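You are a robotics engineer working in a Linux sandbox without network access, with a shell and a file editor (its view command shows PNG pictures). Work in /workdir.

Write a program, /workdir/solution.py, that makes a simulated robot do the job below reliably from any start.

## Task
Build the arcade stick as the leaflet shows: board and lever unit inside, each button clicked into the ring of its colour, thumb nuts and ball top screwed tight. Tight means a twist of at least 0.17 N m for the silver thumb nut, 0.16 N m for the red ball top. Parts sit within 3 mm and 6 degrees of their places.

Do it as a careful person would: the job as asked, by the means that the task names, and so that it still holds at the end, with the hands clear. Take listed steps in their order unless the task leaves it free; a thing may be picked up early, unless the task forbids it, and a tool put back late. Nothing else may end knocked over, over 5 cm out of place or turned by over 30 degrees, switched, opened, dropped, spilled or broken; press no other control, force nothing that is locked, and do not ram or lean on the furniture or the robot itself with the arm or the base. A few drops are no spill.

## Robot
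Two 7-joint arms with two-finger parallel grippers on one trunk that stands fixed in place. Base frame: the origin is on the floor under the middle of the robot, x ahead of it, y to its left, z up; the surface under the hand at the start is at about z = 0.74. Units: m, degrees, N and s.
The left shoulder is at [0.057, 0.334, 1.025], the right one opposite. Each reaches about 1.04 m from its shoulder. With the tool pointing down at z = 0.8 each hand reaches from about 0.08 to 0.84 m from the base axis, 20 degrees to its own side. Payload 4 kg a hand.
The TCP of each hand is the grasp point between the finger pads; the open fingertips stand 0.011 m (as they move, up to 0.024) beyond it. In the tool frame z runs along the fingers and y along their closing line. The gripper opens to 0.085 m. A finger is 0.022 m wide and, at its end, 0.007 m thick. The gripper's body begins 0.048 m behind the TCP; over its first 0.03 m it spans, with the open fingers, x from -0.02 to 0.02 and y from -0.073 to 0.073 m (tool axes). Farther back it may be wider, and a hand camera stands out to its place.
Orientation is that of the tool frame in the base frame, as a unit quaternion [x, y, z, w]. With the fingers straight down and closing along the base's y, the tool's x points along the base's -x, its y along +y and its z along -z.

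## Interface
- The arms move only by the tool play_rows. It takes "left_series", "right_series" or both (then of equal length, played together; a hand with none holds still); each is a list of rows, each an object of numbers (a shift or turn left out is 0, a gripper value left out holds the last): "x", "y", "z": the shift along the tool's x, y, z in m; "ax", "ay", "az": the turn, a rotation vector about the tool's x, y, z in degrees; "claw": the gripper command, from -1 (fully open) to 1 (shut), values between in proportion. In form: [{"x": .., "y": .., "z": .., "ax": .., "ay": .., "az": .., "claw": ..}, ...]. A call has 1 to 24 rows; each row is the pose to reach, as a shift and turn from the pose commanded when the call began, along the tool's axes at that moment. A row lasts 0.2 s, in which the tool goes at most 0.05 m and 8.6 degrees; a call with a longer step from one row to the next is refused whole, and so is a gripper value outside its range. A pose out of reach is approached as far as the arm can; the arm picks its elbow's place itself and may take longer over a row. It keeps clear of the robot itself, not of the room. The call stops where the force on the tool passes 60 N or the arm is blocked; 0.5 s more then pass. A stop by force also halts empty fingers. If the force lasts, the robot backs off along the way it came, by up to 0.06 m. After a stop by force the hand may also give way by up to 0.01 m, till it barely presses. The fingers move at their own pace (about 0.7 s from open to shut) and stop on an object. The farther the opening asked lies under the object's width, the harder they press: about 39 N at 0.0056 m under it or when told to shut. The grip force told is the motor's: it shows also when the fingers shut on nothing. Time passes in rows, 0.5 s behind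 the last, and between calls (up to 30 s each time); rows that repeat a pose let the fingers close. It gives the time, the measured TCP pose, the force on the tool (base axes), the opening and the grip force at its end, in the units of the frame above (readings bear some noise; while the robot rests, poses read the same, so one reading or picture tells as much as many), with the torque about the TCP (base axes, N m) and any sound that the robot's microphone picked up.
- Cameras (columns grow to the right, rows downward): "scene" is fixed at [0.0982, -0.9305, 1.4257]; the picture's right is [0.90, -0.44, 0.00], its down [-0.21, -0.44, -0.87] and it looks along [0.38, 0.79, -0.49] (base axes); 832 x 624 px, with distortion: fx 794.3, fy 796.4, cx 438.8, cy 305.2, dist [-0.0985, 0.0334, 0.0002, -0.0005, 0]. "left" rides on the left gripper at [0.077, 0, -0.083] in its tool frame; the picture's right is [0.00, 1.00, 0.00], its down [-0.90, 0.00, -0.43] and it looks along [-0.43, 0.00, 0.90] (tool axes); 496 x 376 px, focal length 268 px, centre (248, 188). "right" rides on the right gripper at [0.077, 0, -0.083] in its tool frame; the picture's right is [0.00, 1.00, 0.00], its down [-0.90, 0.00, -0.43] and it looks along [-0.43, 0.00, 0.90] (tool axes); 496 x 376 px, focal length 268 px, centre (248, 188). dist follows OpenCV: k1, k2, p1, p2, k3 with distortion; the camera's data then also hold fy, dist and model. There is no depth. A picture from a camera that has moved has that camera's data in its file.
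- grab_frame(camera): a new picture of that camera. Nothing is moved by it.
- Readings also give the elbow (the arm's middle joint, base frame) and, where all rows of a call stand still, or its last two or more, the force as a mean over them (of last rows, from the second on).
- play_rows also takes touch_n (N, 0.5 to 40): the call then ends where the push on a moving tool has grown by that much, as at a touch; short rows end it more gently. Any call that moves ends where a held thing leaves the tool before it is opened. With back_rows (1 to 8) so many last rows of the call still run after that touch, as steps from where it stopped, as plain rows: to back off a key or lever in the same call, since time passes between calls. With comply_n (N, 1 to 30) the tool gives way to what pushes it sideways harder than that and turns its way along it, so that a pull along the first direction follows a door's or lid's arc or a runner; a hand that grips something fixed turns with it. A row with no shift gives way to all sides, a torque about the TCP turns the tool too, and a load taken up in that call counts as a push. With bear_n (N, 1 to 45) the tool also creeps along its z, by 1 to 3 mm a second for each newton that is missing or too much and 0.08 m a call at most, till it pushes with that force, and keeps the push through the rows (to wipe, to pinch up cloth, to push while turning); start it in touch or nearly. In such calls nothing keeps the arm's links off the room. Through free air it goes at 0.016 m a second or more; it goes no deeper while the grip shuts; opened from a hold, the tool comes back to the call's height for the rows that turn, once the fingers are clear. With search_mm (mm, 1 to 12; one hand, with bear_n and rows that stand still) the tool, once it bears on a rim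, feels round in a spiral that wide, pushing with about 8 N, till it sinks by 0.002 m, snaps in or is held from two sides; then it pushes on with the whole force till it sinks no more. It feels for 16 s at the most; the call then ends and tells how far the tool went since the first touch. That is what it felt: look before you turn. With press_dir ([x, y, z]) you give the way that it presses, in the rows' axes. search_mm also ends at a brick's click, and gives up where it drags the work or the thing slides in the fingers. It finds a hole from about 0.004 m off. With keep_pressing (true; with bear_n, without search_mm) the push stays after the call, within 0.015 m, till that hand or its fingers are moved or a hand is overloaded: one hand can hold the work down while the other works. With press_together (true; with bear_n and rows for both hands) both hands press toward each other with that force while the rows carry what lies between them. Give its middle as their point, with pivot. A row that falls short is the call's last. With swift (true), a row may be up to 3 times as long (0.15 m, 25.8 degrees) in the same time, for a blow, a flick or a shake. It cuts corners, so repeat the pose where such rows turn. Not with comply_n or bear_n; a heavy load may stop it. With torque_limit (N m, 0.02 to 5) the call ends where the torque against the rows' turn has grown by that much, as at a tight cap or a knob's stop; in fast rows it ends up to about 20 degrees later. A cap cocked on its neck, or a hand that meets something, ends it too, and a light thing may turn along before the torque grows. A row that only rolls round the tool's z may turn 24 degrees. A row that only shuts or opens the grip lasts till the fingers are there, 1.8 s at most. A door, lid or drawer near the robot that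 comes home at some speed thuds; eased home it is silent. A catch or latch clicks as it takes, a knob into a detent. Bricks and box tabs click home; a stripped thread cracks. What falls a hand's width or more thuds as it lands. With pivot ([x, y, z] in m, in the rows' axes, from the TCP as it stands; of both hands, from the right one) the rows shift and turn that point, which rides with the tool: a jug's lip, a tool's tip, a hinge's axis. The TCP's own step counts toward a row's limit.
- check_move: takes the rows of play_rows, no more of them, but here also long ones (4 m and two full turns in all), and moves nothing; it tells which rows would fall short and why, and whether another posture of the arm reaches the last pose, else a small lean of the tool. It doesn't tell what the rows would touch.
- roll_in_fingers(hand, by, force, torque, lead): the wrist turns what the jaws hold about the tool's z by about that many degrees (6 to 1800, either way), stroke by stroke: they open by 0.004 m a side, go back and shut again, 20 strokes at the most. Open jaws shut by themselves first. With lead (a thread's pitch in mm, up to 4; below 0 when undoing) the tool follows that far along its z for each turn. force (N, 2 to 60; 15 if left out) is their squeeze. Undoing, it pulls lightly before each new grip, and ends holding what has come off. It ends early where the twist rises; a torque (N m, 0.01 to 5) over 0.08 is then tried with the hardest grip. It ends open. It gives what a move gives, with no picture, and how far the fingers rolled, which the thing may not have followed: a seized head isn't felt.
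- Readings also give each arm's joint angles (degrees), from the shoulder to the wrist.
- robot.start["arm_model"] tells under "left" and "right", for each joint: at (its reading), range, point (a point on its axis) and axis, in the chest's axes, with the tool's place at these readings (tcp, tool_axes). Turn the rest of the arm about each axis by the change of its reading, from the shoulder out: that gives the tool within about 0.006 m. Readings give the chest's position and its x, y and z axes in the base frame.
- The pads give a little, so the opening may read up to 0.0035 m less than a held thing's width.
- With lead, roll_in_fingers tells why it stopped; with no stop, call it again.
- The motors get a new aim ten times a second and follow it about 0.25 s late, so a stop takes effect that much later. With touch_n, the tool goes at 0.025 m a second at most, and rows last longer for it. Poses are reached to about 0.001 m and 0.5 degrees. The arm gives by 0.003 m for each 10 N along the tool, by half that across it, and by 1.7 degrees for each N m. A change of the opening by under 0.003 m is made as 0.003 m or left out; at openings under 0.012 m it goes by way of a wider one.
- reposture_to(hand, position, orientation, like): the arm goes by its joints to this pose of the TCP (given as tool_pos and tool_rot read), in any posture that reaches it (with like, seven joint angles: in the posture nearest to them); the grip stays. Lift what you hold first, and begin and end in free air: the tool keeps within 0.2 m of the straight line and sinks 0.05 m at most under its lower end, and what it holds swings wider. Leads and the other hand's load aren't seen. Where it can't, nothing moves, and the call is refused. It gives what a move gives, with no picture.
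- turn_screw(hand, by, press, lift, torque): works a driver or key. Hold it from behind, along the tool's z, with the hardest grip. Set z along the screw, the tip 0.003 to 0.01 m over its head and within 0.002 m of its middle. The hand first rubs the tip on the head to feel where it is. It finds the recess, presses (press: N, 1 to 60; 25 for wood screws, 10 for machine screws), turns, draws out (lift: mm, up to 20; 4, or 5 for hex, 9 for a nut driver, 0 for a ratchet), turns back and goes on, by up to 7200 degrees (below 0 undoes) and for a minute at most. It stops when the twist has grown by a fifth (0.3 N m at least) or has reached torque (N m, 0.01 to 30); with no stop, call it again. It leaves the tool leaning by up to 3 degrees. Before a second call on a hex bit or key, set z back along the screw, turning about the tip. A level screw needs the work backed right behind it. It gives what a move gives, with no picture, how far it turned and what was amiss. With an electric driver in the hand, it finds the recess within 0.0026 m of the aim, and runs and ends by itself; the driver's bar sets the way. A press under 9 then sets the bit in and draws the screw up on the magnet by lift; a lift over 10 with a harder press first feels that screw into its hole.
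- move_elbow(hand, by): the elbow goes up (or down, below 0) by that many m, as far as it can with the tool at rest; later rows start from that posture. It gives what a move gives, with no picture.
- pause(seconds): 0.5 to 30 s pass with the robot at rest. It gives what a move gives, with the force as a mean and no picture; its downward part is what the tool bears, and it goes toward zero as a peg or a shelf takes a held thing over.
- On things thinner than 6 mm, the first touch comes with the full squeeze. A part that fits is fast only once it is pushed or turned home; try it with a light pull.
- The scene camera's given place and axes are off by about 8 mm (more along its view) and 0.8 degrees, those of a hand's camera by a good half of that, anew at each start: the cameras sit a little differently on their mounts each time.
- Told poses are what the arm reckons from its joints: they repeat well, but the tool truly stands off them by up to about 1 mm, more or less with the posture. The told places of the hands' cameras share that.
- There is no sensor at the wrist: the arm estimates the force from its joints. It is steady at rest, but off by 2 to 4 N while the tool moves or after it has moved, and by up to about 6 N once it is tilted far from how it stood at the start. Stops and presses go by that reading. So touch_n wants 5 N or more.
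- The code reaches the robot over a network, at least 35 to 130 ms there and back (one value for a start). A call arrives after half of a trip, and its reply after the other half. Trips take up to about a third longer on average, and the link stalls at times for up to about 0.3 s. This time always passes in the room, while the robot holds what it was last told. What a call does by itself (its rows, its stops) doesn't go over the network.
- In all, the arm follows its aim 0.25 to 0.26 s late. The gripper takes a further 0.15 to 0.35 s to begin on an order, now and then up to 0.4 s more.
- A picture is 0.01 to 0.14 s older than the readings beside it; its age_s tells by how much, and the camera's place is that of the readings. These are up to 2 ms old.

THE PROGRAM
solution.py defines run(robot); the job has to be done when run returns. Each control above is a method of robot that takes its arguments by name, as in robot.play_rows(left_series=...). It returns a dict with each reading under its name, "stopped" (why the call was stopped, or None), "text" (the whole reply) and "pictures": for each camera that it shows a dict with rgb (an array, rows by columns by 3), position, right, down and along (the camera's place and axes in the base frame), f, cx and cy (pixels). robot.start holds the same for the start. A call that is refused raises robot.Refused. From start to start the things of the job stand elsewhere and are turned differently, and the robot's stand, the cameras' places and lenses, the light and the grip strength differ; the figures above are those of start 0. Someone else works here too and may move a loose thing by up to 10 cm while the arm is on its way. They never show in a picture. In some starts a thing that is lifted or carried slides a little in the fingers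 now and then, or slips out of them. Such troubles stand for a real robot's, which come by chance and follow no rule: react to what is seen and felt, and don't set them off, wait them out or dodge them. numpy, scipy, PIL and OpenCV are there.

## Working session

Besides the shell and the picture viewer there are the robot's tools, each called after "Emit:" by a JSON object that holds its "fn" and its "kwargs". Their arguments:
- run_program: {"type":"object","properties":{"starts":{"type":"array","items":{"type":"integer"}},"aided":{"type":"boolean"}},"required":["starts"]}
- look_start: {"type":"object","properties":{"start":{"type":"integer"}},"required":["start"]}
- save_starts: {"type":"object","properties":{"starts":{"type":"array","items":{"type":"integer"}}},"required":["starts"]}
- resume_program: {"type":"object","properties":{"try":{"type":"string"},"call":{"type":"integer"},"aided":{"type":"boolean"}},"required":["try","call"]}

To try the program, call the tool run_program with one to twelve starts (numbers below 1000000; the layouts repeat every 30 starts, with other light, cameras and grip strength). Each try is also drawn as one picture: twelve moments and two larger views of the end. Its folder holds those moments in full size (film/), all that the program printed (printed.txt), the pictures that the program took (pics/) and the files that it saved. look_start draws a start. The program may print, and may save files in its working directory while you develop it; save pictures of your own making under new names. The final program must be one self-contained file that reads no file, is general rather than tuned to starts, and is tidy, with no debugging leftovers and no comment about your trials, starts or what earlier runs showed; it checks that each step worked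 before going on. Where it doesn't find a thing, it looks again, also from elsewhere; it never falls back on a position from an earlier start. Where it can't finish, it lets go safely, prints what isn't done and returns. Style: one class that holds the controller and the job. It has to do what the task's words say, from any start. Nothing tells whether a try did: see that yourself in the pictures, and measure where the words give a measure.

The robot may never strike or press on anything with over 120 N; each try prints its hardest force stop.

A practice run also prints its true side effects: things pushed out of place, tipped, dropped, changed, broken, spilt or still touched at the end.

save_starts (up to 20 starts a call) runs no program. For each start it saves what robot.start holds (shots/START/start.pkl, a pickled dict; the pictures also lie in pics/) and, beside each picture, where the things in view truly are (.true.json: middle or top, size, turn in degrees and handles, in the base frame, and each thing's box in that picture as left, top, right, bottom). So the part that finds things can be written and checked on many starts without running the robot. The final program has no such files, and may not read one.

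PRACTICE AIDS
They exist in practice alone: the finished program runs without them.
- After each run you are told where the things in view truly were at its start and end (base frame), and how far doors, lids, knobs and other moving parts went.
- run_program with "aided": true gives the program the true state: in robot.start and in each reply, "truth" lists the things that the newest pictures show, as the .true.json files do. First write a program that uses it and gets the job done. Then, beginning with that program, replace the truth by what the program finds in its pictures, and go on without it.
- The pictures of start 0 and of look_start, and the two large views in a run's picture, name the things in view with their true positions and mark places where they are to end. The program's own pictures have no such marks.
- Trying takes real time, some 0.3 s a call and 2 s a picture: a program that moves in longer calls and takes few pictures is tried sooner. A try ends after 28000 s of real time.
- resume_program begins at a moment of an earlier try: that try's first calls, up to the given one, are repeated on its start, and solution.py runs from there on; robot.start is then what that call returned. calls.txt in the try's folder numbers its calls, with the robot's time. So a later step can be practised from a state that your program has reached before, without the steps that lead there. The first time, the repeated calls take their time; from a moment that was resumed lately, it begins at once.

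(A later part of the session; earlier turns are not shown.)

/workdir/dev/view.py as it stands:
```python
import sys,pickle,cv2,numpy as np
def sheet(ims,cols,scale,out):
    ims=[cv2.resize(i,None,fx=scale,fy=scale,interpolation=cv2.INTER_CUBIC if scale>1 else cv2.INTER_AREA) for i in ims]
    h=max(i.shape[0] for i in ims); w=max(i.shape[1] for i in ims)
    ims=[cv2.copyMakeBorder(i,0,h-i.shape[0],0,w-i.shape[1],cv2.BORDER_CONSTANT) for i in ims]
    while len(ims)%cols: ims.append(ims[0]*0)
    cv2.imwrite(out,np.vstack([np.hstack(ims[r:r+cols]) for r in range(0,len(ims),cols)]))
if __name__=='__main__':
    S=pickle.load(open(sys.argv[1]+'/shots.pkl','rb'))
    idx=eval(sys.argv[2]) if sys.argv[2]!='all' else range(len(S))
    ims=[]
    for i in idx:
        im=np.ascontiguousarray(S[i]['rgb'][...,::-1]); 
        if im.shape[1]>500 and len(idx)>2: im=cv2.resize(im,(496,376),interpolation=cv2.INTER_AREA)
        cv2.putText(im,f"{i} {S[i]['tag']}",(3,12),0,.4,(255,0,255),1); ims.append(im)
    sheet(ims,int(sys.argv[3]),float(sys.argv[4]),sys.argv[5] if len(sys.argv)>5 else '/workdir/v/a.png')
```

```bash
cd /workdir && sed -n 300,570p src/parts/c_class.py; cat mk.sh; cat dev/tail.py; cat lg
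```

```text
    def let_go(self, pose):
        held, self.held = self.held, None
        self.update(held.part, pose)
        self.set_fingers(held.grip.opening - 5)
        self.rise(40)

    def placing(self, place):
        """The turn and lift over a place with which the hand has room to let go of its part there."""
        options = [SimpleNamespace(tool=place @ spin @ inv(self.held.pose), opening=self.held.grip.opening - 5,
                                   cost=3 * spin[2, 3], spin=spin)
                   for yaw in range(0, 360, self.held.part.shape.symmetry or 10)
                   for spin in (upright((0, 0, lift), yaw) for lift in (0, 2, 4))]
        option = self.choose(self.hand, options, self.held.part)
        if not option:
            raise RuntimeError(f"there is no room to place the {self.held.part.kind}")
        return option.spin

    def set_down(self, place):
        place = place @ upright((0, 0, 0), yaw_of(self.placing(raised(place, 1))))
        tool = place @ inv(self.held.pose)
        self.travel(raised(tool, 25))
        self.move(raised(tool, 0.7), 4, touch_n=7)
        self.let_go(place)

    def free_spot(self, near):
        """A roomy place on the table that both the left hand and the hand at work reach with ease."""
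        taken = np.maximum(self.relief(), relief_of([thing("case", self.workplace)])) > TABLE
        room = cv2.distanceTransform(np.uint8(self.table_top & ~taken), cv2.DIST_L2, 5)
        spots = block(*(MAP_CORNER[k] + np.arange(0, MAP_SIZE[k], 5) for k in (0, 1)), [TABLE])
        score = np.minimum(on_map(room, spots), 55) - norm(spots - origin(near), axis=1) / 30
        for hand in ("left", self.hand):
            score -= np.maximum(norm((spots - origin(SHOULDER[hand]))[:, :2], axis=1) + 15 - EASY_REACH, 0)
        return frame(spots[score.argmax()])

    def bring_over(self, part):
        """Moves a round part to a free spot, with the hand that is nearer to it."""
        self.use(min(SHOULDER, key=lambda hand: apart(part.pose, SHOULDER[hand])))
        self.take_hold(part, 35)
        self.set_down(self.free_spot(part.pose))

    def slide_panel(self, shift, grip):
        """Slides the panel by its holes, and the case along with it once it is on."""
        panel = self.known("panel")
        self.use("left")
        self.take_hold(panel, 0, [grip])
        self.move(shifted(self.aim, shift * (1, 1, 0)), 4)
        self.let_go(shifted(panel.pose, (origin(self.tool() @ self.held.pose) - origin(panel.pose)) * (1, 1, 0)))
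        self.travel(raised(self.aim, 60), FULL_OPENING)
        self.confirm(panel, self.look(), (5, 5, 0, 0, 0, 3))

    def uncover(self, part):
        """Slides the panel along its rest, away from a part that it overhangs."""
        rest, panel = self.known("rest").pose, self.find("panel")
        end = np.sign(origin(inv(rest) @ part.pose)[0])
        self.slide_panel(placed(rest, (-55 * end, 0, 0)) - origin(panel.pose), panel.shape.grips[1])
        self.take_stock(self.look_around(rest @ frame((130 * end, 0, 0)), 150))

    def fetch(self, kind):
        part = self.find(kind)
        if kind in ROUND and not self.grasp_for("left", part, part.shape.lean):
            self.bring_over(part)
        self.use("left")
        self.take_hold(part, part.shape.lean)
        return part

    # ------------------------------------------------------------------------ fitting

    def ease_in(self, tool, depth, sway):
        """Lowers the held part to the tool pose; that depth before it, a spiral feels for the entry."""
        self.move(raised(tool, depth + 15))
        if not self.move(raised(tool, depth - 1), 4, touch_n=8):
            return False
        count = int(18 * sway)
        spiral = [shifted(tool, placed(upright((0, 0, depth - 1 - 1.5 * k / count), 57 * k),
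                                       (sway * np.sin(np.pi * k / count), 0, 0))) for k in range(1, count + 1)]
        self.follow(spiral, touch_n=7)
        return self.move(raised(self.aim, tool[2, 3] - self.aim[2, 3]), 3, touch_n=7)

    def insert(self, carrier, offset):
        """Brings the held part into its place on the carrier, down to where it can be let go or screwed."""
        held, shape = self.held, self.held.part.shape
        spin = self.placing(carrier.pose @ raised(frame(offset), shape.release))
        place, depth = raised(frame(offset), shape.release) @ spin, shape.entry - shape.release - spin[2, 3]
        for sway in (shape.sway, 2.6):
            self.travel(raised(carrier.pose @ place @ inv(held.pose), depth + 42))
            view = self.check_hold()
            if held.part.kind != "panel":
                view = without(view, [changed(held.part, pose=view.tool @ held.pose)])
                self.confirm(self.base(), view, (2, 2, 0.3, 0, 0, 0.5))
            if self.ease_in(carrier.pose @ place @ inv(held.pose), depth, sway):
                if held.part.kind not in ("cover", "washer"):
                    self.check_hold()
                outline = placed(inv(carrier.pose @ place) @ self.tool() @ held.pose, shape.solids[0] * (1, 1, 0))
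                if outline[:, 2].max() < depth - 2:
                    return
        raise RuntimeError(f"the {held.part.kind} does not go into its place")

    def check_seat(self, part, seat):
        """Looks whether a part that was let go lies in its seat."""
        self.travel(raised(self.aim, 40), FULL_OPENING)
        view = self.look()
        fit = fit_edges([view], part.shape, seat, (2, 2, 2, 3, 3, 2), self.relief(), (12, 8, 5, 3, 2, 1.5))
        error = inv(seat) @ fit.pose
        if fit.support < 0.5:
            self.miss(part, "is not in its seat")
        if norm(origin(error)) > 2.5 or norm(turn_of(error)) > 2.5:
            part.pose = fit.pose
            raise RuntimeError(f"the {part.kind} is not down in its seat")
        part.pose = upright((*fit.pose[:2, 3], seat[2, 3]), yaw_of(fit.pose))

    def place(self, kind, carrier, offset):
        self.heard_snap = False
        part = self.fetch(kind)
        self.insert(carrier, offset)
        seat = upright(placed(carrier.pose, offset), yaw_of(self.aim @ self.held.pose))
        if part.shape.pitch:
            part.pose, self.held = seat, None
        else:
            self.let_go(seat)
        if kind not in ROUND:
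            self.check_seat(part, seat)
        part.fitted = True
        return part

    def screw_tight(self, part):
        """Turns the part down stroke by stroke till it binds, then on in small steps till the twist is ample."""
        slack, idle = part.shape.grips[0].width + 8, []
        for _ in range(14):
            free = self.roll(winding(self.hand, self.aim) + 155, part.shape.pitch, torque_limit=0.35)
            self.set_fingers(slack)
            self.roll(-min(155 - winding(self.hand, self.aim), 360 if free else 110))
            idle.append(self.reading("ft_torque")[2])
            self.set_fingers(0)
            ample = 0
            for _ in range(0 if free else 12):
                self.roll(8)
                ample += self.reading("ft_torque")[2] - np.mean(idle) > TIGHT
                if ample == 3:
                    self.set_fingers(slack)
                    self.rise(40)
                    return
        raise LookupError(f"the {part.kind} does not get tight")

    def click_in(self, button):
        """Presses the button with the shut fingers till it is heard to snap home."""
        over = pointing_down(placed(button.pose, (0, 0, 34 + tip_reach(0))), yaw_of(self.aim))
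        for force in (35, 45, 45):
            self.travel(over, 0)
            self.play([(0,) * 6] * 8, bear_n=force)
            self.move(raised(over, 20))
            if self.heard_snap:
                return
        raise LookupError(f"the {button.kind} does not click in")

    def draw_case_near(self):
        """Slides the case to the workplace, where every stud is in reach, after clearing the way."""
        case = self.known("case")
        way = apart(case.pose, self.workplace)
        if way < 8:
            return
        for part in self.loose(*ROUND):
            now, then = (norm(np.maximum(abs(origin(inv(pose) @ part.pose))[:2] - (140, 95), 0))
                         for pose in (case.pose, self.workplace))
            if then < min(now, 28) and part.kind != "washer":
                self.bring_over(part)
        self.slide_panel((origin(self.workplace) - origin(case.pose)) * (way + 5) / way, MODELS["panel"].grips[0])

    # ------------------------------------------------------------------------ the job

    def calibrate(self, hand):
        """Surveys the hand's side of the table, and learns from it the colour cast and the place of its camera."""
        views = self.survey(hand)
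        self.table_tone[hand], self.mount[hand] = table_tone_of(views), mount_from_pads(views)
        return [self.calibrated(view) for view in views]

    def calibrate_on_panel(self, views):
        """Finds the panel, and from three views of it how the left camera is turned on its mount."""
        shape = MODELS["panel"]
        for roll in (170, 85, 0):
            for _, pose in match_patches(views, shape, TABLE + shape.foot, 0.2)[:1]:
                views = views + self.look_around(pose, 125)
                fit = fit_edges(views, shape, pose, (5, 5, 0, 0, 0, 2), None, (12, 8, 6, 4, 3, 2, 1.5), (2, 2, 2, 1, 1, 1))
                if fit.support > 0.8:
                    self.mount["left"] = self.mount["left"] @ fit.mount
                    self.things += [thing("panel", fit.pose, fit.support), thing("rest", raised(fit.pose, -shape.foot))]
                    return [self.calibrated(view) for view in views]
            views = self.survey("left", roll)
        raise LookupError("no panel is to be seen")

    def get_bearings(self):
        right = self.calibrate("right")
        left = self.calibrate_on_panel(self.calibrate("left"))
        self.note_large(left)
        for roll in (170, 85):
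            if not self.known("case"):
                self.note_large(self.survey("left", roll))
        case = self.known("case")
        if not case:
            raise LookupError("no case is to be seen")
        views = [without(view, self.things) for view in right + left]
        leaflets = [pose for _, pose in match_patches(views, MODELS["leaflet"], TABLE, 0.55, 5) if abs(yaw_of(pose)) < 45]
        self.things += [thing("leaflet", pose) for pose in leaflets[:1]]
        bare = np.uint8(from_above(views, "table", TABLE, 1) > 0)
        self.table_top = cv2.morphologyEx(cv2.medianBlur(bare, 9), cv2.MORPH_CLOSE, np.ones((61, 61), np.uint8)) > 0
        for view in views:
            self.note_round(view)
        self.things.append(thing("spool", frame((*self.find("washer").pose[:2, 3], TABLE))))
        stud = max((case.pose @ frame((*stud, 0)) for stud in STUDS), key=lambda pose: apart(pose, SHOULDER["left"]))
        far = apart(stud, SHOULDER["left"])
        haul = max(0, min(far - 685, 45), far - 712)
        self.workplace = shifted(case.pose, (origin(SHOULDER["left"]) - origin(stud)) * (1, 1, 0) * haul / far)

    def persist(self, action, *arguments):
        """Does an action; after trouble it puts back what is held, looks around and does it again."""
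        scene = None
        for _ in range(7):
            try:
                if self.held:
                    self.set_down(self.held.part.pose)
                if scene is not None:
                    self.take_stock(self.look_around(scene, 200))
                return action(*arguments)
            except RuntimeError as trouble:
                print(f"Trying again: {trouble}.")
                scene = self.tool()
        raise LookupError("the trouble does not pass")

    def do_step(self, kind, carrier, offset):
        if kind == "board":
            board = self.known("board")
            if not board or not self.grasp_for("left", board, 0):
                self.persist(self.uncover, board or self.known("case"))
        part = self.persist(self.place, kind, self.known(carrier), offset)
        if part.shape.pitch:
            self.screw_tight(part)
        elif kind.endswith("button"):
            self.persist(self.click_in, part)
        elif kind == "panel":
            self.persist(self.draw_case_near)

    def withdraw(self):
        """Puts back what is held, lets go and takes the hand clear."""
        try:
            if self.held:
                self.set_down(self.held.part.pose)
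            self.set_fingers(self.opening() + 8)
            self.travel(PARKED[self.hand])
        except (RuntimeError, self.robot.Refused) as trouble:
            print(f"The hand is not parked: {trouble}.")

    def build(self):
        steps = list(LEAFLET)
        try:
            self.get_bearings()
            while steps:
                self.do_step(*steps[0])
                del steps[0]
            print("The arcade stick is built.")
        except (RuntimeError, LookupError, self.robot.Refused) as trouble:
            print(f"Stopped: {trouble}. Not done: {', '.join(step[0] for step in steps)}.")
        self.withdraw()


def run(robot):
    Builder(robot).build()
#!/bin/bash
# mk.sh final | mk.sh dev "extra python"
cd /workdir; cat src/parts/a_geometry.py > /tmp/s.py; echo >> /tmp/s.py; cat src/parts/b_vision.py src/parts/c_class.py >> /tmp/s.py
if [ "$1" = dev ]; then cat dev/tail.py >> /tmp/s.py; echo "$2" >> /tmp/s.py; fi
python -m py_compile /tmp/s.py && cp /tmp/s.py solution.py; wc -l solution.py


# ---- dev tail
import sys as _sys, pickle as _pickle, time as _time, os as _os, traceback as _tb
np.set_printoptions(linewidth=200,suppress=True,precision=2)
class _Proxy:
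    def __init__(s,r,n=0): s._r=r; s.n=n; s.start=r.start; s.Refused=r.Refused
    def __getattr__(s,k):
        f=getattr(s._r,k)
        def g(**kw):
            s.n+=1
            try: return f(**kw)
            except Exception as e: _log('EXC',k,repr(e)); raise
        return g
_B=None; _LOG=None
def _log(*a): print(f"{_B.robot.n} {_B.readings['time']:.0f}s",*a,file=_LOG,flush=True)
def _stack():
    f=_sys._getframe(2); out=[]
    while f and f.f_code.co_name not in('persist','build','run'):
        if f.f_code.co_name not in('follow','play','<genexpr>','do_step'): out.append(f.f_code.co_name)
        f=f.f_back
    return '/'.join(out[::-1])
_fit_edges=fit_edges
def fit_edges(views,shape,pose,*a,**k):
    r=_fit_edges(views,shape,pose,*a,**k); st=_stack()
    if 'find_' not in st: _log('  FIT',st,'d',origin(r.pose)-origin(pose),'r',turn_of(r.pose@inv(pose)),'at',origin(r.pose),f'yaw {yaw_of(r.pose):.2f} n {r.seen} sup {r.support:.2f}',*(('mount',origin(r.mount),turn_of(r.mount)) if origin(r.mount).any() else ()))
    return r
_print=print
def print(*a,**k):
    if 'file' not in k: _log('PRINT',*a); _print(f"[{_B.robot.n} {_B.readings['time']:.0f}s]",*a)
    else: _print(*a,**k)
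class Dev(Builder):
    def play(s,steps,opening=None,**o):
        goal=s.aim@frame(steps[-1][:3],turn(steps[-1][3:]))
        try: return super().play(steps,opening,**o)
        finally:
            t=s.tool(); heard=[l for l in s.readings['text'].split('\n') if 'heard' in l]
            _log(s.hand[0],_stack(),len(steps),np.round(origin(t),1),f'y{yaw_of(t):.0f} l{180-tilt_of(t):.0f} e',np.round(origin(t)-origin(goal),1),'F',s.reading('force'),'Tz',s.reading('ft_torque')[2],f"w{s.opening():.1f} g{s.reading('gripper_force'):.0f} J{s.reading('joint angles')[6]:.0f}",*heard,*([(t['yaw'],t['centre'][2]) for t in s.readings.get('truth') or [] if ('nut' in t['name'] or 'ball' in t['name']) and norm(np.array(t['centre'][:2])*1000-s.tool()[:2,3])<5] if 'screw' in _stack() else []),*(['STOP',s.readings['stopped']] if s.readings['stopped'] else []))
    def look(s):
        v=super().look(); n=s.robot.n
        _pickle.dump(dict(png=cv2.imencode('.png',v.rgb)[1],view={k:x for k,x in vars(v).items() if k not in('rgb','image','masks','clear')},state=s.state(False),stack=_stack(),truth=s.readings.get('truth')),open(f'v/{n:04d}.pkl','wb'))
        return v
    def state(s,full=True):
        d={k:v for k,v in vars(s).items() if k not in('robot','readings','things','held','table_top')}
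        d['things']=[{k:v for k,v in vars(t).items() if k!='shape'} for t in s.things]
        d['held']=s.held and {**vars(s.held),'part':[t is s.held.part for t in s.things].index(True)}
        if full: d['table_top']=s.table_top; d['readings']={k:v for k,v in s.readings.items() if k!='pictures'}
        return d
    def restore(s,d):
        vars(s).update(d); s.things=[SimpleNamespace(**t,shape=MODELS[t['kind']]) for t in d['things']]
        if d['held']: s.held=SimpleNamespace(**{**d['held'],'part':s.things[d['held']['part']]})
    def do_step(s,*step):
        k=_ALL.index(step); _log('STEP',k,*step,f'real {_time.time()-_T0:.0f}'); _pickle.dump((s.robot.n,s.state()),open(f'step{k}.pkl','wb'))
        return super().do_step(*step)
_ALL=list(LEAFLET); _T0=_time.time(); STEPS=None; RESUME=None
def run(robot):
    global _B,_LOG
    _LOG=open('log.txt','w'); _os.makedirs('v',exist_ok=True)
    if STEPS is not None: LEAFLET[:]=[_ALL[k] for k in STEPS]
    if RESUME:
        n,d=_pickle.load(open(f'/workdir/runs/{RESUME[0]}/step{RESUME[1]}.pkl','rb'))
        _B=Dev.__new__(Dev); _B.robot=_Proxy(robot,n); _B.restore(d); _B.get_bearings=lambda:None; LEAFLET[:]=[x for x in LEAFLET if _ALL.index(x)>=RESUME[1]]
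    else: _B=Dev(_Proxy(robot))
    try: _B.build()
    except Exception: _log(_tb.format_exc()); _print(_tb.format_exc()[-500:])
    _log('END',f'real {_time.time()-_T0:.0f}')
#!/bin/bash
# lg run from to [grep]
awk -v a=$2 -v b=$3 '$1>=a && $1<=b' /workdir/runs/${1/_/_start}/log.txt | sed 's/place\///; s/fetch\///; s/  */ /g; s/\[ /[/g; s/ \]/]/g; s/insert\/ease_in/ease/; s/take_hold/take/; s/hold_has_kept/held/; s/set_fingers/fing/; s/screw_tight/screw/; s/ r \[-\?0\. -\?0\. -\?0\.\]//' | grep -E "${4:-.}" | cut -c1-${W:-170}
```

```bash
cd /workdir; cat dev/lib.py; cat dev/ed.py; ls dev runs | head -120
```

```text
import sys,glob,pickle,time; sys.path.insert(0,'/workdir/dev')
import view as VW
exec(open('/workdir/src/parts/a_geometry.py').read()+open('/workdir/src/parts/b_vision.py').read())
np.set_printoptions(linewidth=200,suppress=True,precision=2)
def mkview(s,mount=np.eye(4)):
    h=s['cam']; R=Rotation.from_matrix(np.array([s['right'],s['down'],s['along']]).T).as_matrix(); told=frame(1000*np.array(s['position']),R)
    v=SimpleNamespace(rgb=s['rgb'],image=cv2.GaussianBlur(s['rgb'].astype(np.float32),(0,0),.7),told=told,camera=told@mount,focal=s['f'],centre=np.array([s['cx'],s['cy']])-.5,tag=s['tag'],hand=h,
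       tool=frame(1000*np.array(s['st'][h+'_tool_pos']),Rotation.from_quat(s['st'][h+'_tool_rot']).as_matrix()),opening=1000*s['st'][h+'_gripper_width'])
    v.clear=np.zeros(s['rgb'].shape[:2],np.uint8); v.clear[1:333,1:-1]=1
    for f in finger_faces(v.opening): fill(v.clear,project(v,placed(v.tool,np.vstack([f,f-(0,0,30)]))),0)
    v.clear=cv2.erode(v.clear,np.ones((7,7),np.uint8))
    return v
def tone(vs):
    F=np.concatenate([tones(v.rgb)[v.rgb.max(2)<250] for v in vs]); m=(F[:,0]+F[:,1]>.25)&(F[:,0]+F[:,1]<.9)&(F[:,2]>4.6); return np.median(F[m],0)
def truths(S):
    T={}
    for s in S:
        for t in s['st']['truth']: T[(t['name'],*t['centre'])]=t
    return list(T.values())
def draw(v,items,sc=2):
    im=cv2.resize(v.rgb[...,::-1],None,fx=sc,fy=sc,interpolation=cv2.INTER_CUBIC)
    for shape,pose in items:
        sh=MODELS[shape] if isinstance(shape,str) else shape; P=expected_edges(v,sh,pose)[0]
        if not len(P): P=placed(pose,np.vstack([edges(o)[:,:3] for o in sh.solids]))
        for u in project(v,P):
            if abs(u).max()<2000: cv2.circle(im,(int(round((u[0]+.5)*sc-.5)),int(round((u[1]+.5)*sc-.5))),1 if sc>1.5 else 0,(255,255,0),-1)
    return im
def load(d):
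    S=pickle.load(open(d+'/shots.pkl','rb')); V=[]
    for h in('left','right'):
        sv=[mkview(s) for s in S if s['cam']==h and s['tag']=='survey']; v=sv[0]; tn=tone(sv)
        v.image=np.minimum(np.max([x.image for x in sv],0),127); v.clear[:]=1
        r=fit_edges([v],pads_model(v.opening),v.tool,(0,)*6,mount_freedom=(5,5,8,0,0,0),reaches=(24,20,16,10,6,4,3,2,2))
        for s in S:
            if s['cam']==h: v=mkview(s,r.mount); v.masks=colour_masks(v.rgb,tn); V.append(v)
    return V,truths(S)
def get(run,n):
    d=pickle.load(open(glob.glob(f'/workdir/runs/{run}/v/{n:04d}.pkl')[0],'rb')); rgb=cv2.imdecode(d['png'],1); st=d['state']
    v=SimpleNamespace(**d['view'],rgb=rgb,image=cv2.GaussianBlur(rgb.astype(np.float32),(0,0),.7),masks=colour_masks(rgb,st['table_tone'][st['hand']]),stack=d['stack'],n=n,truth=d['truth'],run=run)
    v.clear=np.zeros(rgb.shape[:2],np.uint8); v.clear[1:333,1:-1]=1
    for f in finger_faces(v.opening): fill(v.clear,project(v,placed(v.tool,np.vstack([f,f-(0,0,30)]))),0)
    v.clear=cv2.erode(v.clear,np.ones((7,7),np.uint8))
    v.things=[SimpleNamespace(**t,shape=MODELS[t['kind']]) for t in st['things']]; v.held=st['held'] and SimpleNamespace(**{**st['held'],'part':v.things[st['held']['part']]})
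    return v
def calls(run): return [int(f[-8:-4]) for f in sorted(glob.glob(f'/workdir/runs/{run}/v/*.pkl'))]
def overlay(v,sc=1,bare=False):
    it=[(t.shape,v.tool@v.held.pose if v.held and t is v.held.part else t.pose) for t in v.things if t.kind not in('leaflet','rest','spool')]
    im=draw(v,[] if bare else it,sc); cv2.putText(im,f'{v.run[-5:]} {v.n} {v.stack[-30:]}',(3,12),0,.4,(255,0,255),1); return im
F={k:f'/workdir/src/parts/{n}.py' for k,n in dict(a='a_geometry',b='b_vision',c='c_class').items()}
def rep(k,old,new):
    s=open(F[k]).read(); assert s.count(old)==1,(s.count(old),old[:80]); open(F[k],'w').write(s.replace(old,new))
def fn(k,name,new):
    "replace a whole def by name"
    import re
    s=open(F[k]).read(); m=re.search(rf'^( *)def {name}\(',s,re.M); ind=m.group(1)
    e=re.compile(rf'\n\n+(?= {{0,{len(ind)}}}\S)').search(s,m.end()); end=e.start() if e else len(s.rstrip())
    open(F[k],'w').write(s[:m.start()]+new.strip('\n')+s[end:] if new.strip() else s[:m.start()]+s[e.end():])
dev:
R.pkl
__pycache__
base.py
c1.py
case0.npy
crop.py
e1.py
e10.py
e11.py
e2.py
e3.py
e4.py
e5.py
e6.py
e7.py
e8.py
e9.py
ed.py
fit0.py
h.py
lib.py
m1.py
m2.py
m3.py
m4.py
m5.py
mount0.npy
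mounts19.pkl
old_a.py
old_b.py
show.py
t1.py
t10.py
t2.py
t3.py
t4.py
t5.py
t6.py
t7.py
t8.py
t9.py
tail.py
view.py

runs:
003_start9
004_start0
005_start0
006_start0
007_start0
008_start0
009_start0
010_start0
011_start0
012_start0
013_start15
013_start22
013_start3
013_start9
014_start0
015_start0
016_start0
017_start0
018_start0
019_start31
019_start32
019_start33
019_start34
019_start35
019_start38
019_start41
019_start44
019_start48
019_start52
019_start54
019_start56
020_start0
020_start33
020_start34
021_start0
021_start33
021_start34
021_start44
022_start60
022_start63
022_start65
022_start70
022_start71
022_start74
022_start78
022_start82
```

```bash
cd /workdir && ./lg 022_74 195 260 | head -80; ls runs/022_start74 runs/022_start74/film
```

```text
195 292s l let_go/rise/move 2 [604.5 144.8 866.1] y27 l0 e [-0.3 0. 0.4] F [-0.9 1.2 1.2] Tz -0.12 w41.8 g0 J119
196 293s l click_in/travel 4 [605.5 144.8 834.3] y27 l0 e [-0.2 -0.3 -0.6] F [-1.3 3.2 1.1] Tz 0.11 w0.0 g36 J119
197 295s l click_in 8 [606.7 144.5 830.8] y27 l1 e [1.1 -0.5 -3.9] F [-10.9 7.6 35.5] Tz 0.03 w0.0 g34 J118 heard: snap
198 296s l click_in/move 1 [604.2 145.2 832.9] y27 l1 e [-1.5 0.1 -22.] F [-2.5 2.6 0.4] Tz -0.05 w0.0 g36 J119
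198 296s STEP 10 yellow button panel (31, 20, -15.0) real 369
199 297s l take/travel/rise/move 2 [604.4 145.1 879.7] y27 l1 e [0.2 -0.1 0.6] F [-2.2 1.3 -0.2] Tz -0.03 w0.0 g36 J120
200 300s l take/travel 10 [520.9 -155.4 880.2] y0 l0 e [0.9 0.3 1.1] F [-1.2 2.5 -0.6] Tz 0.1 w47.1 g0 J123
202 302s l take/travel 5 [520.8 -155.4 814.7] y0 l0 e [0.8 0. 0.6] F [-3. 1.5 0.4] Tz -0.02 w47.1 g0 J121
203 302s FIT take/confirm d [-0.11 -0.04 0.] at [519.94 -155.48 740.] yaw -0.00 n 76 sup 0.92
204 303s l take/move 1 [520.1 -155.4 807.4] y0 l0 e [0.2 0.1 0.3] F [-2.4 0.3 1.3] Tz -0.03 w47.1 g0 J121
205 305s l take/move 6 [520.7 -156. 780.1] y0 l0 e [0.8 -0.5 1.] F [-2.1 0.6 1.1] Tz 0.1 w47.1 g0 J120
206 307s l take/fing 1 [521. -155.9 780.2] y0 l0 e [1.1 -0.4 1.1] F [-2.6 0.7 1.2] Tz -0.02 w32.5 g44 J121
207 307s FIT take/measure_hold d [-0.31 -0.04 0.] at [0.67 0.54 40.2] yaw 0.11 n 65 sup 0.86
208 308s l insert/travel/rise/move 4 [519.9 -155.2 880.1] y0 l0 e [-0. 0.3 1.1] F [-1.4 1.9 -0.5] Tz -0.13 w32.5 g44 J123
209 311s l insert/travel 11 [618.8 106.1 878.6] y67 l0 e [0.7 0.2 -0.4] F [-1.7 2.3 -0.4] Tz 0.09 w32.5 g44 J82
210 311s FIT insert/check_hold d [-0.03 -0.09 0.] at [0.64 0.45 40.2] yaw 0.11 n 65 sup 0.62
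210 311s FIT insert/confirm d [0.17 -0.4 0.] r [0. 0. -0.02] at [599.42 137.05 791.83] yaw -93.18 n 596 sup 0.95
211 312s l ease/move 1 [618.7 105.2 851.8] y67 l0 e [0.4 -0.3 -0.2] F [-1.8 2. 1.1] Tz -0.06 w32.5 g45 J81
212 314s l ease/move 5 [618.6 105.6 835.7] y67 l0 e [0.3 0.1 -0.3] F [-1.5 1.6 0.6] Tz 0.11 w32.5 g44 J81
213 315s l ease/move 3 [618.5 105.4 828.1] y67 l0 e [0.2 -0.1 0.1] F [-1.3 1.3 1.] Tz 0.16 w32.5 g44 J81
214 315s FIT insert/check_hold d [-0.13 -0.07 0.] at [0.54 0.47 40.2] yaw 0.11 n 65 sup 0.37
214 315s PRINT Trying again: the yellow button slid in the fingers.
215 316s l set_down/travel/rise/move 2 [618.7 105.6 859.4] y67 l0 e [0.4 0.1 0.4] F [-2.7 1. -0.1] Tz 0.06 w32.5 g45 J82
216 319s l set_down/travel 10 [520.5 -155.7 805.8] y40 l1 e [-0.3 -0.4 0.6] F [-2. 0.2 1.6] Tz 0.08 w32.5 g44 J84
217 321s l set_down/move 7 [521.1 -155.3 780.8] y40 l1 e [0.3 -0. -0.1] F [-1.3 1.9 0.5] Tz 0.14 w32.5 g44 J84
218 322s l set_down/let_go/fing 1 [520.9 -155.6 782.1] y40 l1 e [0.1 -0.3 1.2] F [-1. 2.3 0.] Tz 0.13 w41.8 g0 J84
219 323s l set_down/let_go/rise/move 2 [521.2 -155.7 821.1] y40 l0 e [0.4 -0.4 0.2] F [-1.6 1.7 -1.3] Tz -0.17 w41.8 g0 J84
220 325s l look_around/look_from/travel/rise/move 4 [520.8 -154.6 941.1] y40 l0 e [0. 0.7 1.1] F [-2.8 1.3 -0.3] Tz 0.07 w41.8 g0 J87
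221 327s l look_around/look_from/travel 9 [619.2 105.7 941.] y58 l0 e [0.7 0.3 1.] F [-1.4 0.8 -0.1] Tz -0.07 w84.9 g0 J91
223 331s l look_around/look_from/travel 15 [619.1 105.9 940.2] y158 l0 e [0.6 0.5 0.2] F [-2.2 2.5 -1.2] Tz 0.0 w84.9 g0 J1
225 335s l look_around/look_from/travel 15 [618.3 104.6 939.9] y-102 l0 e [-0.2 -0.8 -0.1] F [-2.2 1.5 0.6] Tz 0.03 w84.9 g0 J-90
227 340s l take/travel 11 [520.4 -155.8 879.2] y-130 l0 e [0.5 -0.3 0.1] F [-2.1 2. 0.4] Tz -0.05 w46.8 g0 J-91
229 342s l take/travel 5 [521. -156.2 814.] y-130 l0 e [0. 0.2 -0.1] F [-2.2 2. 0.8] Tz 0.05 w46.8 g0 J-90
230 342s FIT take/confirm d [-0.32 -0.15 0.] at [520.66 -156.6 740.] yaw -0.00 n 76 sup 0.82
231 343s l take/move 1 [520.3 -157. 806.7] y-130 l0 e [-0.4 -0.4 -0.4] F [-1.1 1.6 1.] Tz -0.05 w46.8 g0 J-90
232 345s l take/move 6 [520.5 -156.4 777.7] y-130 l0 e [-0.2 0.2 -1.4] F [-1.3 1.7 1.3] Tz 0.05 w46.8 g0 J-90
233 346s l take/fing 1 [520.6 -156.5 778.8] y-130 l0 e [-0.1 0.1 -0.3] F [-1.3 1.8 1.1] Tz 0.04 w33.2 g44 J-90
234 346s FIT take/measure_hold d [-0.02 -0.16 0.] at [-0.16 -0.01 38.8] yaw -129.95 n 66 sup 0.91
235 348s l insert/travel/rise/move 4 [520.7 -156.1 876.9] y-130 l0 e [0. 0.5 -0.7] F [-1.5 1.6 -0.3] Tz -0.02 w33.2 g44 J-91
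236 350s l insert/travel 9 [617.6 105.4 877.1] y-103 l0 e [-0.1 0.4 -0.5] F [-2. 0.4 -0.3] Tz -0.01 w33.2 g45 J-88
237 350s FIT insert/check_hold d [-0.05 0.08 0.] at [-0.21 0.08 38.8] yaw -129.95 n 67 sup 0.78
237 350s FIT insert/confirm d [0.38 -0.09 0.23] r [0. 0. 0.09] at [599.8 136.96 792.06] yaw -93.09 n 493 sup 0.98
238 351s l ease/move 1 [618.8 105. 851.4] y-103 l0 e [0.6 0. 0.5] F [-2.1 0.7 -0.1] Tz 0.04 w33.2 g45 J-87
239 353s l ease/move 5 [618.4 105.1 834.6] y-103 l0 e [0.2 0.1 -0.3] F [-2.2 1.7 0.1] Tz 0.06 w33.2 g45 J-87
240 354s l ease/move 3 [618.8 105.1 826.5] y-103 l0 e [0.6 0.1 -0.4] F [-2.2 1.6 0.1] Tz 0.06 w33.2 g45 J-87
241 354s FIT insert/check_hold d [-0.13 -0.03 0.] at [-0.3 -0.04 38.8] yaw -129.95 n 66 sup 0.58
242 355s l let_go/fing 1 [618.8 105.1 826.3] y-103 l0 e [0.6 0.1 -0.6] F [-2.3 1.6 0.2] Tz 0.06 w42.5 g0 J-87
243 356s l let_go/rise/move 2 [617.6 105.1 866.] y-103 l0 e [-0.6 0.1 -0.9] F [-1.3 2.1 0.2] Tz 0.05 w42.5 g0 J-88
244 358s l click_in/travel 4 [618.1 105.4 835.3] y-103 l0 e [-0. 0.5 0.2] F [-2.2 0.4 1.1] Tz 0.01 w0.0 g35 J-87
245 360s l click_in 8 [619.3 105.3 831.1] y-103 l1 e [1.2 0.2 -4.1] F [-13.4 4.7 35.] Tz 0.03 w0.0 g35 J-86 heard: snap
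246 361s l click_in/move 1 [616.7 105.1 831.8] y-103 l1 e [-1.4 0.2 -23.3] F [-2. 0.8 0.3] Tz -0.06 w0.0 g35 J-87
246 361s STEP 13 red button panel (-8, -33, -15.0) real 443
247 363s l find/survey/look_from/travel/rise/move 5 [617.4 105.6 971.1] y-103 l0 e [0.7 0.5 1.1] F [-2.8 0. -1.4] Tz 0.06 w0.0 g34 J-90
248 368s l find/survey/look_from/travel 19 [491.1 720.7 968.] y120 l0 e [1.1 0.7 -2.] F [-2.1 0.1 0.3] Tz -0.05 w85.3 g0 J97
250 370s l find/survey/look_from/travel 7 [570.7 559.3 969.3] y90 l0 e [0.7 -0.7 -0.7] F [-2.2 -0.1 -0.5] Tz 0.1 w85.3 g0 J105
252 372s l find/survey/look_from/travel 6 [570.6 399.6 970.1] y90 l0 e [0.6 -0.4 0.1] F [-2. 2.2 1.1] Tz 0.02 w85.3 g0 J88
254 374s l find/survey/look_from/travel 6 [569.6 240.1 969.6] y90 l0 e [-0.4 0.1 -0.4] F [-2.2 0.9 -0.8] Tz -0.04 w85.3 g0 J70
256 376s l find/survey/look_from/travel 7 [570.1 79.5 970.5] y90 l0 e [0.1 -0.5 0.5] F [-2.1 1.6 0.9] Tz 0.09 w85.3 g0 J54
258 382s l find/survey/use/travel 19 [489.4 720.1 969.7] y120 l0 e [-0.6 0.1 -0.3] F [-1.6 0.5 1.1] Tz -0.05 w85.3 g0 J98
259 386s r find/survey/look_from/travel 15 [621.2 19.6 970.3] y-90 l0 e [1.2 -0.4 0.3] F [0. -0.6 -0.2] Tz 0.05 w85.3 g0 J49
runs/022_start74:
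calls.txt
film
film.png
log.txt
pics
printed.txt
solution.py
step0.pkl
step1.pkl
step10.pkl
step13.pkl
step2.pkl
step7.pkl
step9.pkl
v

runs/022_start74/film:
00_0s.png
01_34s.png
02_62s.png
03_87s.png
04_110s.png
05_133s.png
06_171s.png
07_203s.png
08_252s.png
09_311s.png
10_370s.png
11_461s.png
```

```bash
cd /workdir && for s in 60 63 65 70 71 78 82; do echo "== $s"; n=$(grep 'STEP 19' runs/022_start$s/log.txt | cut -d' ' -f1); W=140 ./lg 022_$s $n 999 'screw.*roll' | awk '{printf "%s ", $0; print ""}' | sed 's/.*screw\/roll//; s/ l[0-9]* e .* Tz/ Tz/' | tail -16 | tr '\n' ';' | cut -c1-1100; echo; tail -1 runs/022_start$s/log.txt; done
```

```text
== 60
 3 [648.2 327.4 853.] y25 Tz -0.18 w33.6 g37 J119 ; 13 [649.6 327.1 852.7] y-25 Tz -0.08 w42.8 g0 J-122 ; 13 [648.9 327.5 851.2] y25 Tz -0.03 w33.6 g37 J124 ; 13 [648.7 326.6 850.8] y-25 Tz -0.16 w42.8 g0 J-123 ; 13 [649. 327.3 850.1] y25 Tz -0.02 w34.3 g37 J121 ; 13 [649.1 327.1 850.6] y-25 Tz -0.04 w42.4 g0 J-122 ; 13 [649.1 327.5 849.5] y25 Tz -0.01 w33.6 g36 J124 ; 13 [649. 326.8 848.7] y-25 Tz 0.06 w42.8 g0 J-122 ; 13 [649.2 327.1 848.8] y25 Tz -0.09 w34.3 g37 J120 ; 13 [648.7 327.4 848.5] y-25 Tz -0.04 w42.4 g0 J-120 ; 13 [648.7 327.7 847.9] y-177 Tz -0.27 w34.8 g37 J-6 STOP stopped in row 7 (left  ; 5 [648.8 327. 847.6] y-67 Tz 0.03 w42.8 g0 J-77 ; 1 [648.6 327.1 848.] y-73 Tz 0.74 w33.6 g37 J-70 ; 1 [648.5 328.4 848.] y-81 Tz 0.95 w34.0 g36 J-64 ; 1 [648.7 326. 847.9] y-90 Tz 0.61 w34.8 g37 J-55 ;

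354 574s END real 906
== 63
 7 [646.3 240.4 854.1] y16 Tz -0.06 w34.0 g50 J124 ; 13 [646.6 240. 853.6] y-33 Tz -0.12 w42.4 g0 J-121 ; 13 [646.6 240.7 852.7] y16 Tz -0.15 w33.6 g50 J125 ; 13 [646.7 240. 852.9] y-33 Tz -0.07 w42.0 g0 J-125 ; 13 [646.4 240.7 852.2] y16 Tz -0.14 w34.8 g50 J123 ; 13 [646.7 240.2 851.7] y-33 Tz -0.14 w42.8 g0 J-121 ; 13 [646.5 240.5 851.6] y16 Tz -0.03 w34.0 g50 J125 ; 13 [646.5 240.2 851.3] y-33 Tz -0.07 w42.8 g0 J-124 ; 13 [646.3 240.6 850.] y16 Tz -0.15 w34.4 g50 J121 ; 13 [646.4 240.9 850.] y-33 Tz -0.13 w42.8 g0 J-124 ; 13 [645.9 242.2 849.6] y-84 Tz -0.47 w34.4 g50 J-90 STOP stopped in row 3 (left ha ; 3 [646. 240.1 849.1] y-33 Tz -0.1 w42.8 g0 J-123 ; 1 [646.2 240.5 849.4] y-40 Tz 0.48 w33.6 g50 J-117 ; 1 [645.5 241.4 849.4] y-47 Tz 0.58 w34.0 g50 J-109 ; 1 [645.7 241.2 849.3] y-56 Tz 0.43 w34.0 g50 J-102 ;

358 563s END real 896
== 65
 3 [657. 277.4 854.] y20 Tz 0.19 w33.4 g47 J122 ; 13 [656.9 277.3 854.5] y-30 Tz -0.14 w42.6 g0 J-123 ; 13 [657.4 277.5 853.4] y20 Tz 0.13 w35.0 g47 J124 ; 13 [657. 276.7 852.7] y-30 Tz 0.1 w42.9 g0 J-126 ; 13 [657.1 277.8 852.5] y20 Tz -0.02 w33.8 g46 J124 ; 13 [656.9 277.1 851.9] y-30 Tz 0.05 w42.9 g0 J-125 ; 13 [657.2 277.9 850.9] y20 Tz 0.08 w34.6 g48 J124 ; 13 [657.2 277.2 851.] y-30 Tz 0.06 w43.3 g0 J-125 ; 13 [657.3 277.8 850.1] y20 Tz 0.14 w35.0 g47 J124 ; 13 [656.8 277.9 850.7] y-30 Tz 0.1 w42.6 g0 J-125 ; 13 [656.2 277.5 850.] y-179 Tz -0.17 w33.8 g47 J-10 STOP stopped in row 7 (left h ; 5 [656.8 276.4 850.] y-68 Tz -0.01 w42.9 g0 J-82 ; 1 [657.1 277.2 850.2] y-75 Tz 0.64 w34.6 g47 J-75 ; 1 [656.9 278.2 850.2] y-84 Tz 0.63 w33.4 g46 J-67 ; 1 [657. 276. 850.3] y-91 Tz 0.85 w33.4 g47 J-60 ;

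351 549s END real 831
== 70
 7 [643.5 290.3 852.9] y21 Tz 0.04 w34.7 g41 J117 ; 13 [643.9 291.2 851.1] y-29 Tz 0.04 w42.5 g0 J-120 ; 13 [642.8 290.8 849.7] y21 Tz 0.03 w33.2 g42 J122 ; 13 [643.5 290.9 850.4] y-29 Tz 0.2 w42.8 g0 J-120 ; 13 [642.6 290.8 849.4] y21 Tz 0.22 w34.4 g42 J120 ; 13 [643.4 290.7 849.4] y-29 Tz 0.04 w42.5 g0 J-121 ; 13 [642.4 290.7 847.9] y21 Tz 0.13 w33.5 g42 J120 ; 13 [643.5 290.8 849.1] y-29 Tz 0.05 w42.8 g0 J-120 ; 13 [642.4 290.7 847.] y21 Tz -0.06 w33.5 g42 J122 ; 13 [643.7 290.9 847.7] y-29 Tz 0.08 w42.8 g0 J-121 ; 13 [643.5 294.2 847.6] y-86 Tz -0.24 w34.4 g42 J-82 STOP stopped in row 4 (left han ; 3 [644.2 293. 847.4] y-28 Tz 0.16 w43.1 g0 J-121 ; 1 [643.4 292.2 847.6] y-35 Tz 0.54 w34.4 g42 J-114 ; 1 [643.5 292.4 847.5] y-43 Tz 0.67 w34.7 g42 J-107 ; 1 [644.7 291.4 847.4] y-51 Tz 0.8 w34.4 g42 J-100 ;

323 494s END real 831
== 71
 4 [600.7 359.8 854.] y28 Tz -0.06 w34.8 g42 J116 ; 13 [601.3 359.4 853.8] y-22 Tz 0.02 w42.5 g0 J-116 ; 13 [601.3 360.1 852.5] y28 Tz -0.07 w33.5 g44 J119 ; 13 [601.7 359.1 853.] y-22 Tz 0.03 w42.8 g0 J-116 ; 13 [601.1 360.2 852.] y28 Tz -0.02 w34.0 g44 J119 ; 13 [601.5 359.1 851.9] y-22 Tz -0.06 w42.8 g0 J-116 ; 13 [601.3 360.4 850.7] y28 Tz -0.13 w34.0 g44 J119 ; 13 [601.5 359.2 850.5] y-22 Tz -0.05 w42.8 g0 J-116 ; 13 [601.1 359.9 850.1] y28 Tz -0.03 w34.5 g44 J118 ; 13 [601.5 359. 849.5] y-22 Tz 0.02 w42.8 g0 J-113 ; 13 [601.7 361.3 849.2] y-129 Tz -0.28 w34.5 g44 J-43 STOP stopped in row 6 (left h ; 5 [601.4 360.4 848.8] y-21 Tz -0.04 w42.5 g0 J-120 ; 1 [601. 359.6 849.3] y-29 Tz 0.23 w34.0 g42 J-113 ; 1 [600.4 360.1 849.3] y-36 Tz 0.59 w33.5 g42 J-107 ; 1 [601.4 359.1 849.2] y-44 Tz 1.0 w34.0 g44 J-100 ; 1 [600.4 360.2 849.] y-52 Tz 0.81 w34.8 g44 J-93 ;

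258 400s END real 683
== 78
 8 [559.8 400.2 853.6] y33 Tz 0.11 w33.7 g35 J105 ; 13 [560.2 399.4 853.] y-17 Tz 0.15 w42.9 g0 J-111 ; 13 [559.5 400. 852.4] y33 Tz 0.08 w34.8 g36 J110 ; 13 [559.8 400.1 852.3] y-17 Tz 0.3 w42.5 g0 J-112 ; 13 [559.3 400.3 851.2] y33 Tz -0.03 w34.1 g36 J110 ; 13 [559.4 400.2 851.2] y-17 Tz 0.25 w42.5 g0 J-112 ; 13 [559.6 400. 850.1] y33 Tz 0.02 w34.1 g36 J110 ; 13 [560.3 400.2 850.7] y-17 Tz 0.08 w42.5 g0 J-112 ; 13 [559.8 400.7 849.5] y33 Tz 0.1 w34.8 g36 J110 ; 13 [559.6 399.5 849.7] y-17 Tz -0.08 w42.9 g0 J-110 ; 13 [559.5 399.9 849.6] y-30 Tz -0.23 w33.7 g36 J-102 STOP stopped in row 2 (left h ; 1 [559.5 399.8 849.8] y-16 Tz 0.21 w43.1 g0 J-114 ; 1 [559.8 400.2 849.6] y-24 Tz 0.43 w34.3 g36 J-107 ; 1 [559.3 400.4 849.6] y-32 Tz 0.87 w34.1 g34 J-100 ; 1 [560.2 399.4 849.4] y-39 Tz 0.77 w33.7 g34 J-94 ;

267 430s END real 750
== 82
 3 [625.1 256.8 854.5] y18 Tz 0.13 w33.6 g37 J116 ; 13 [625.3 255.6 854.9] y-32 Tz 0.14 w42.8 g0 J-121 ; 13 [625.8 256.3 853.7] y17 Tz 0.24 w34.8 g37 J120 ; 13 [625.2 255.2 853.9] y-32 Tz 0.21 w42.4 g0 J-117 ; 13 [625.8 255.7 852.8] y17 Tz 0.12 w34.3 g36 J121 ; 13 [625.4 255.4 853.4] y-32 Tz 0.08 w42.4 g0 J-118 ; 13 [625.5 256. 851.9] y17 Tz 0.28 w33.6 g37 J118 ; 13 [624.9 255.1 851.9] y-32 Tz 0.15 w42.0 g0 J-117 ; 13 [625.6 256.5 851.1] y17 Tz -0.04 w34.8 g37 J120 ; 13 [625.2 255.6 851.] y-32 Tz 0.04 w42.8 g0 J-120 ; 13 [623.8 256.3 850.7] y177 Tz -0.18 w33.6 g37 J-8 STOP stopped in row 8 (left han ; 5 [625. 255.8 850.1] y-72 Tz 0.14 w42.8 g0 J-76 ; 1 [625.2 256.5 850.2] y-79 Tz 0.44 w33.6 g37 J-70 ; 1 [625.4 257.3 850.3] y-86 Tz 0.76 w33.6 g37 J-63 ; 1 [625.5 258.3 850.4] y-95 Tz 0.94 w34.0 g37 J-55 ;

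311 496s END real 769
```

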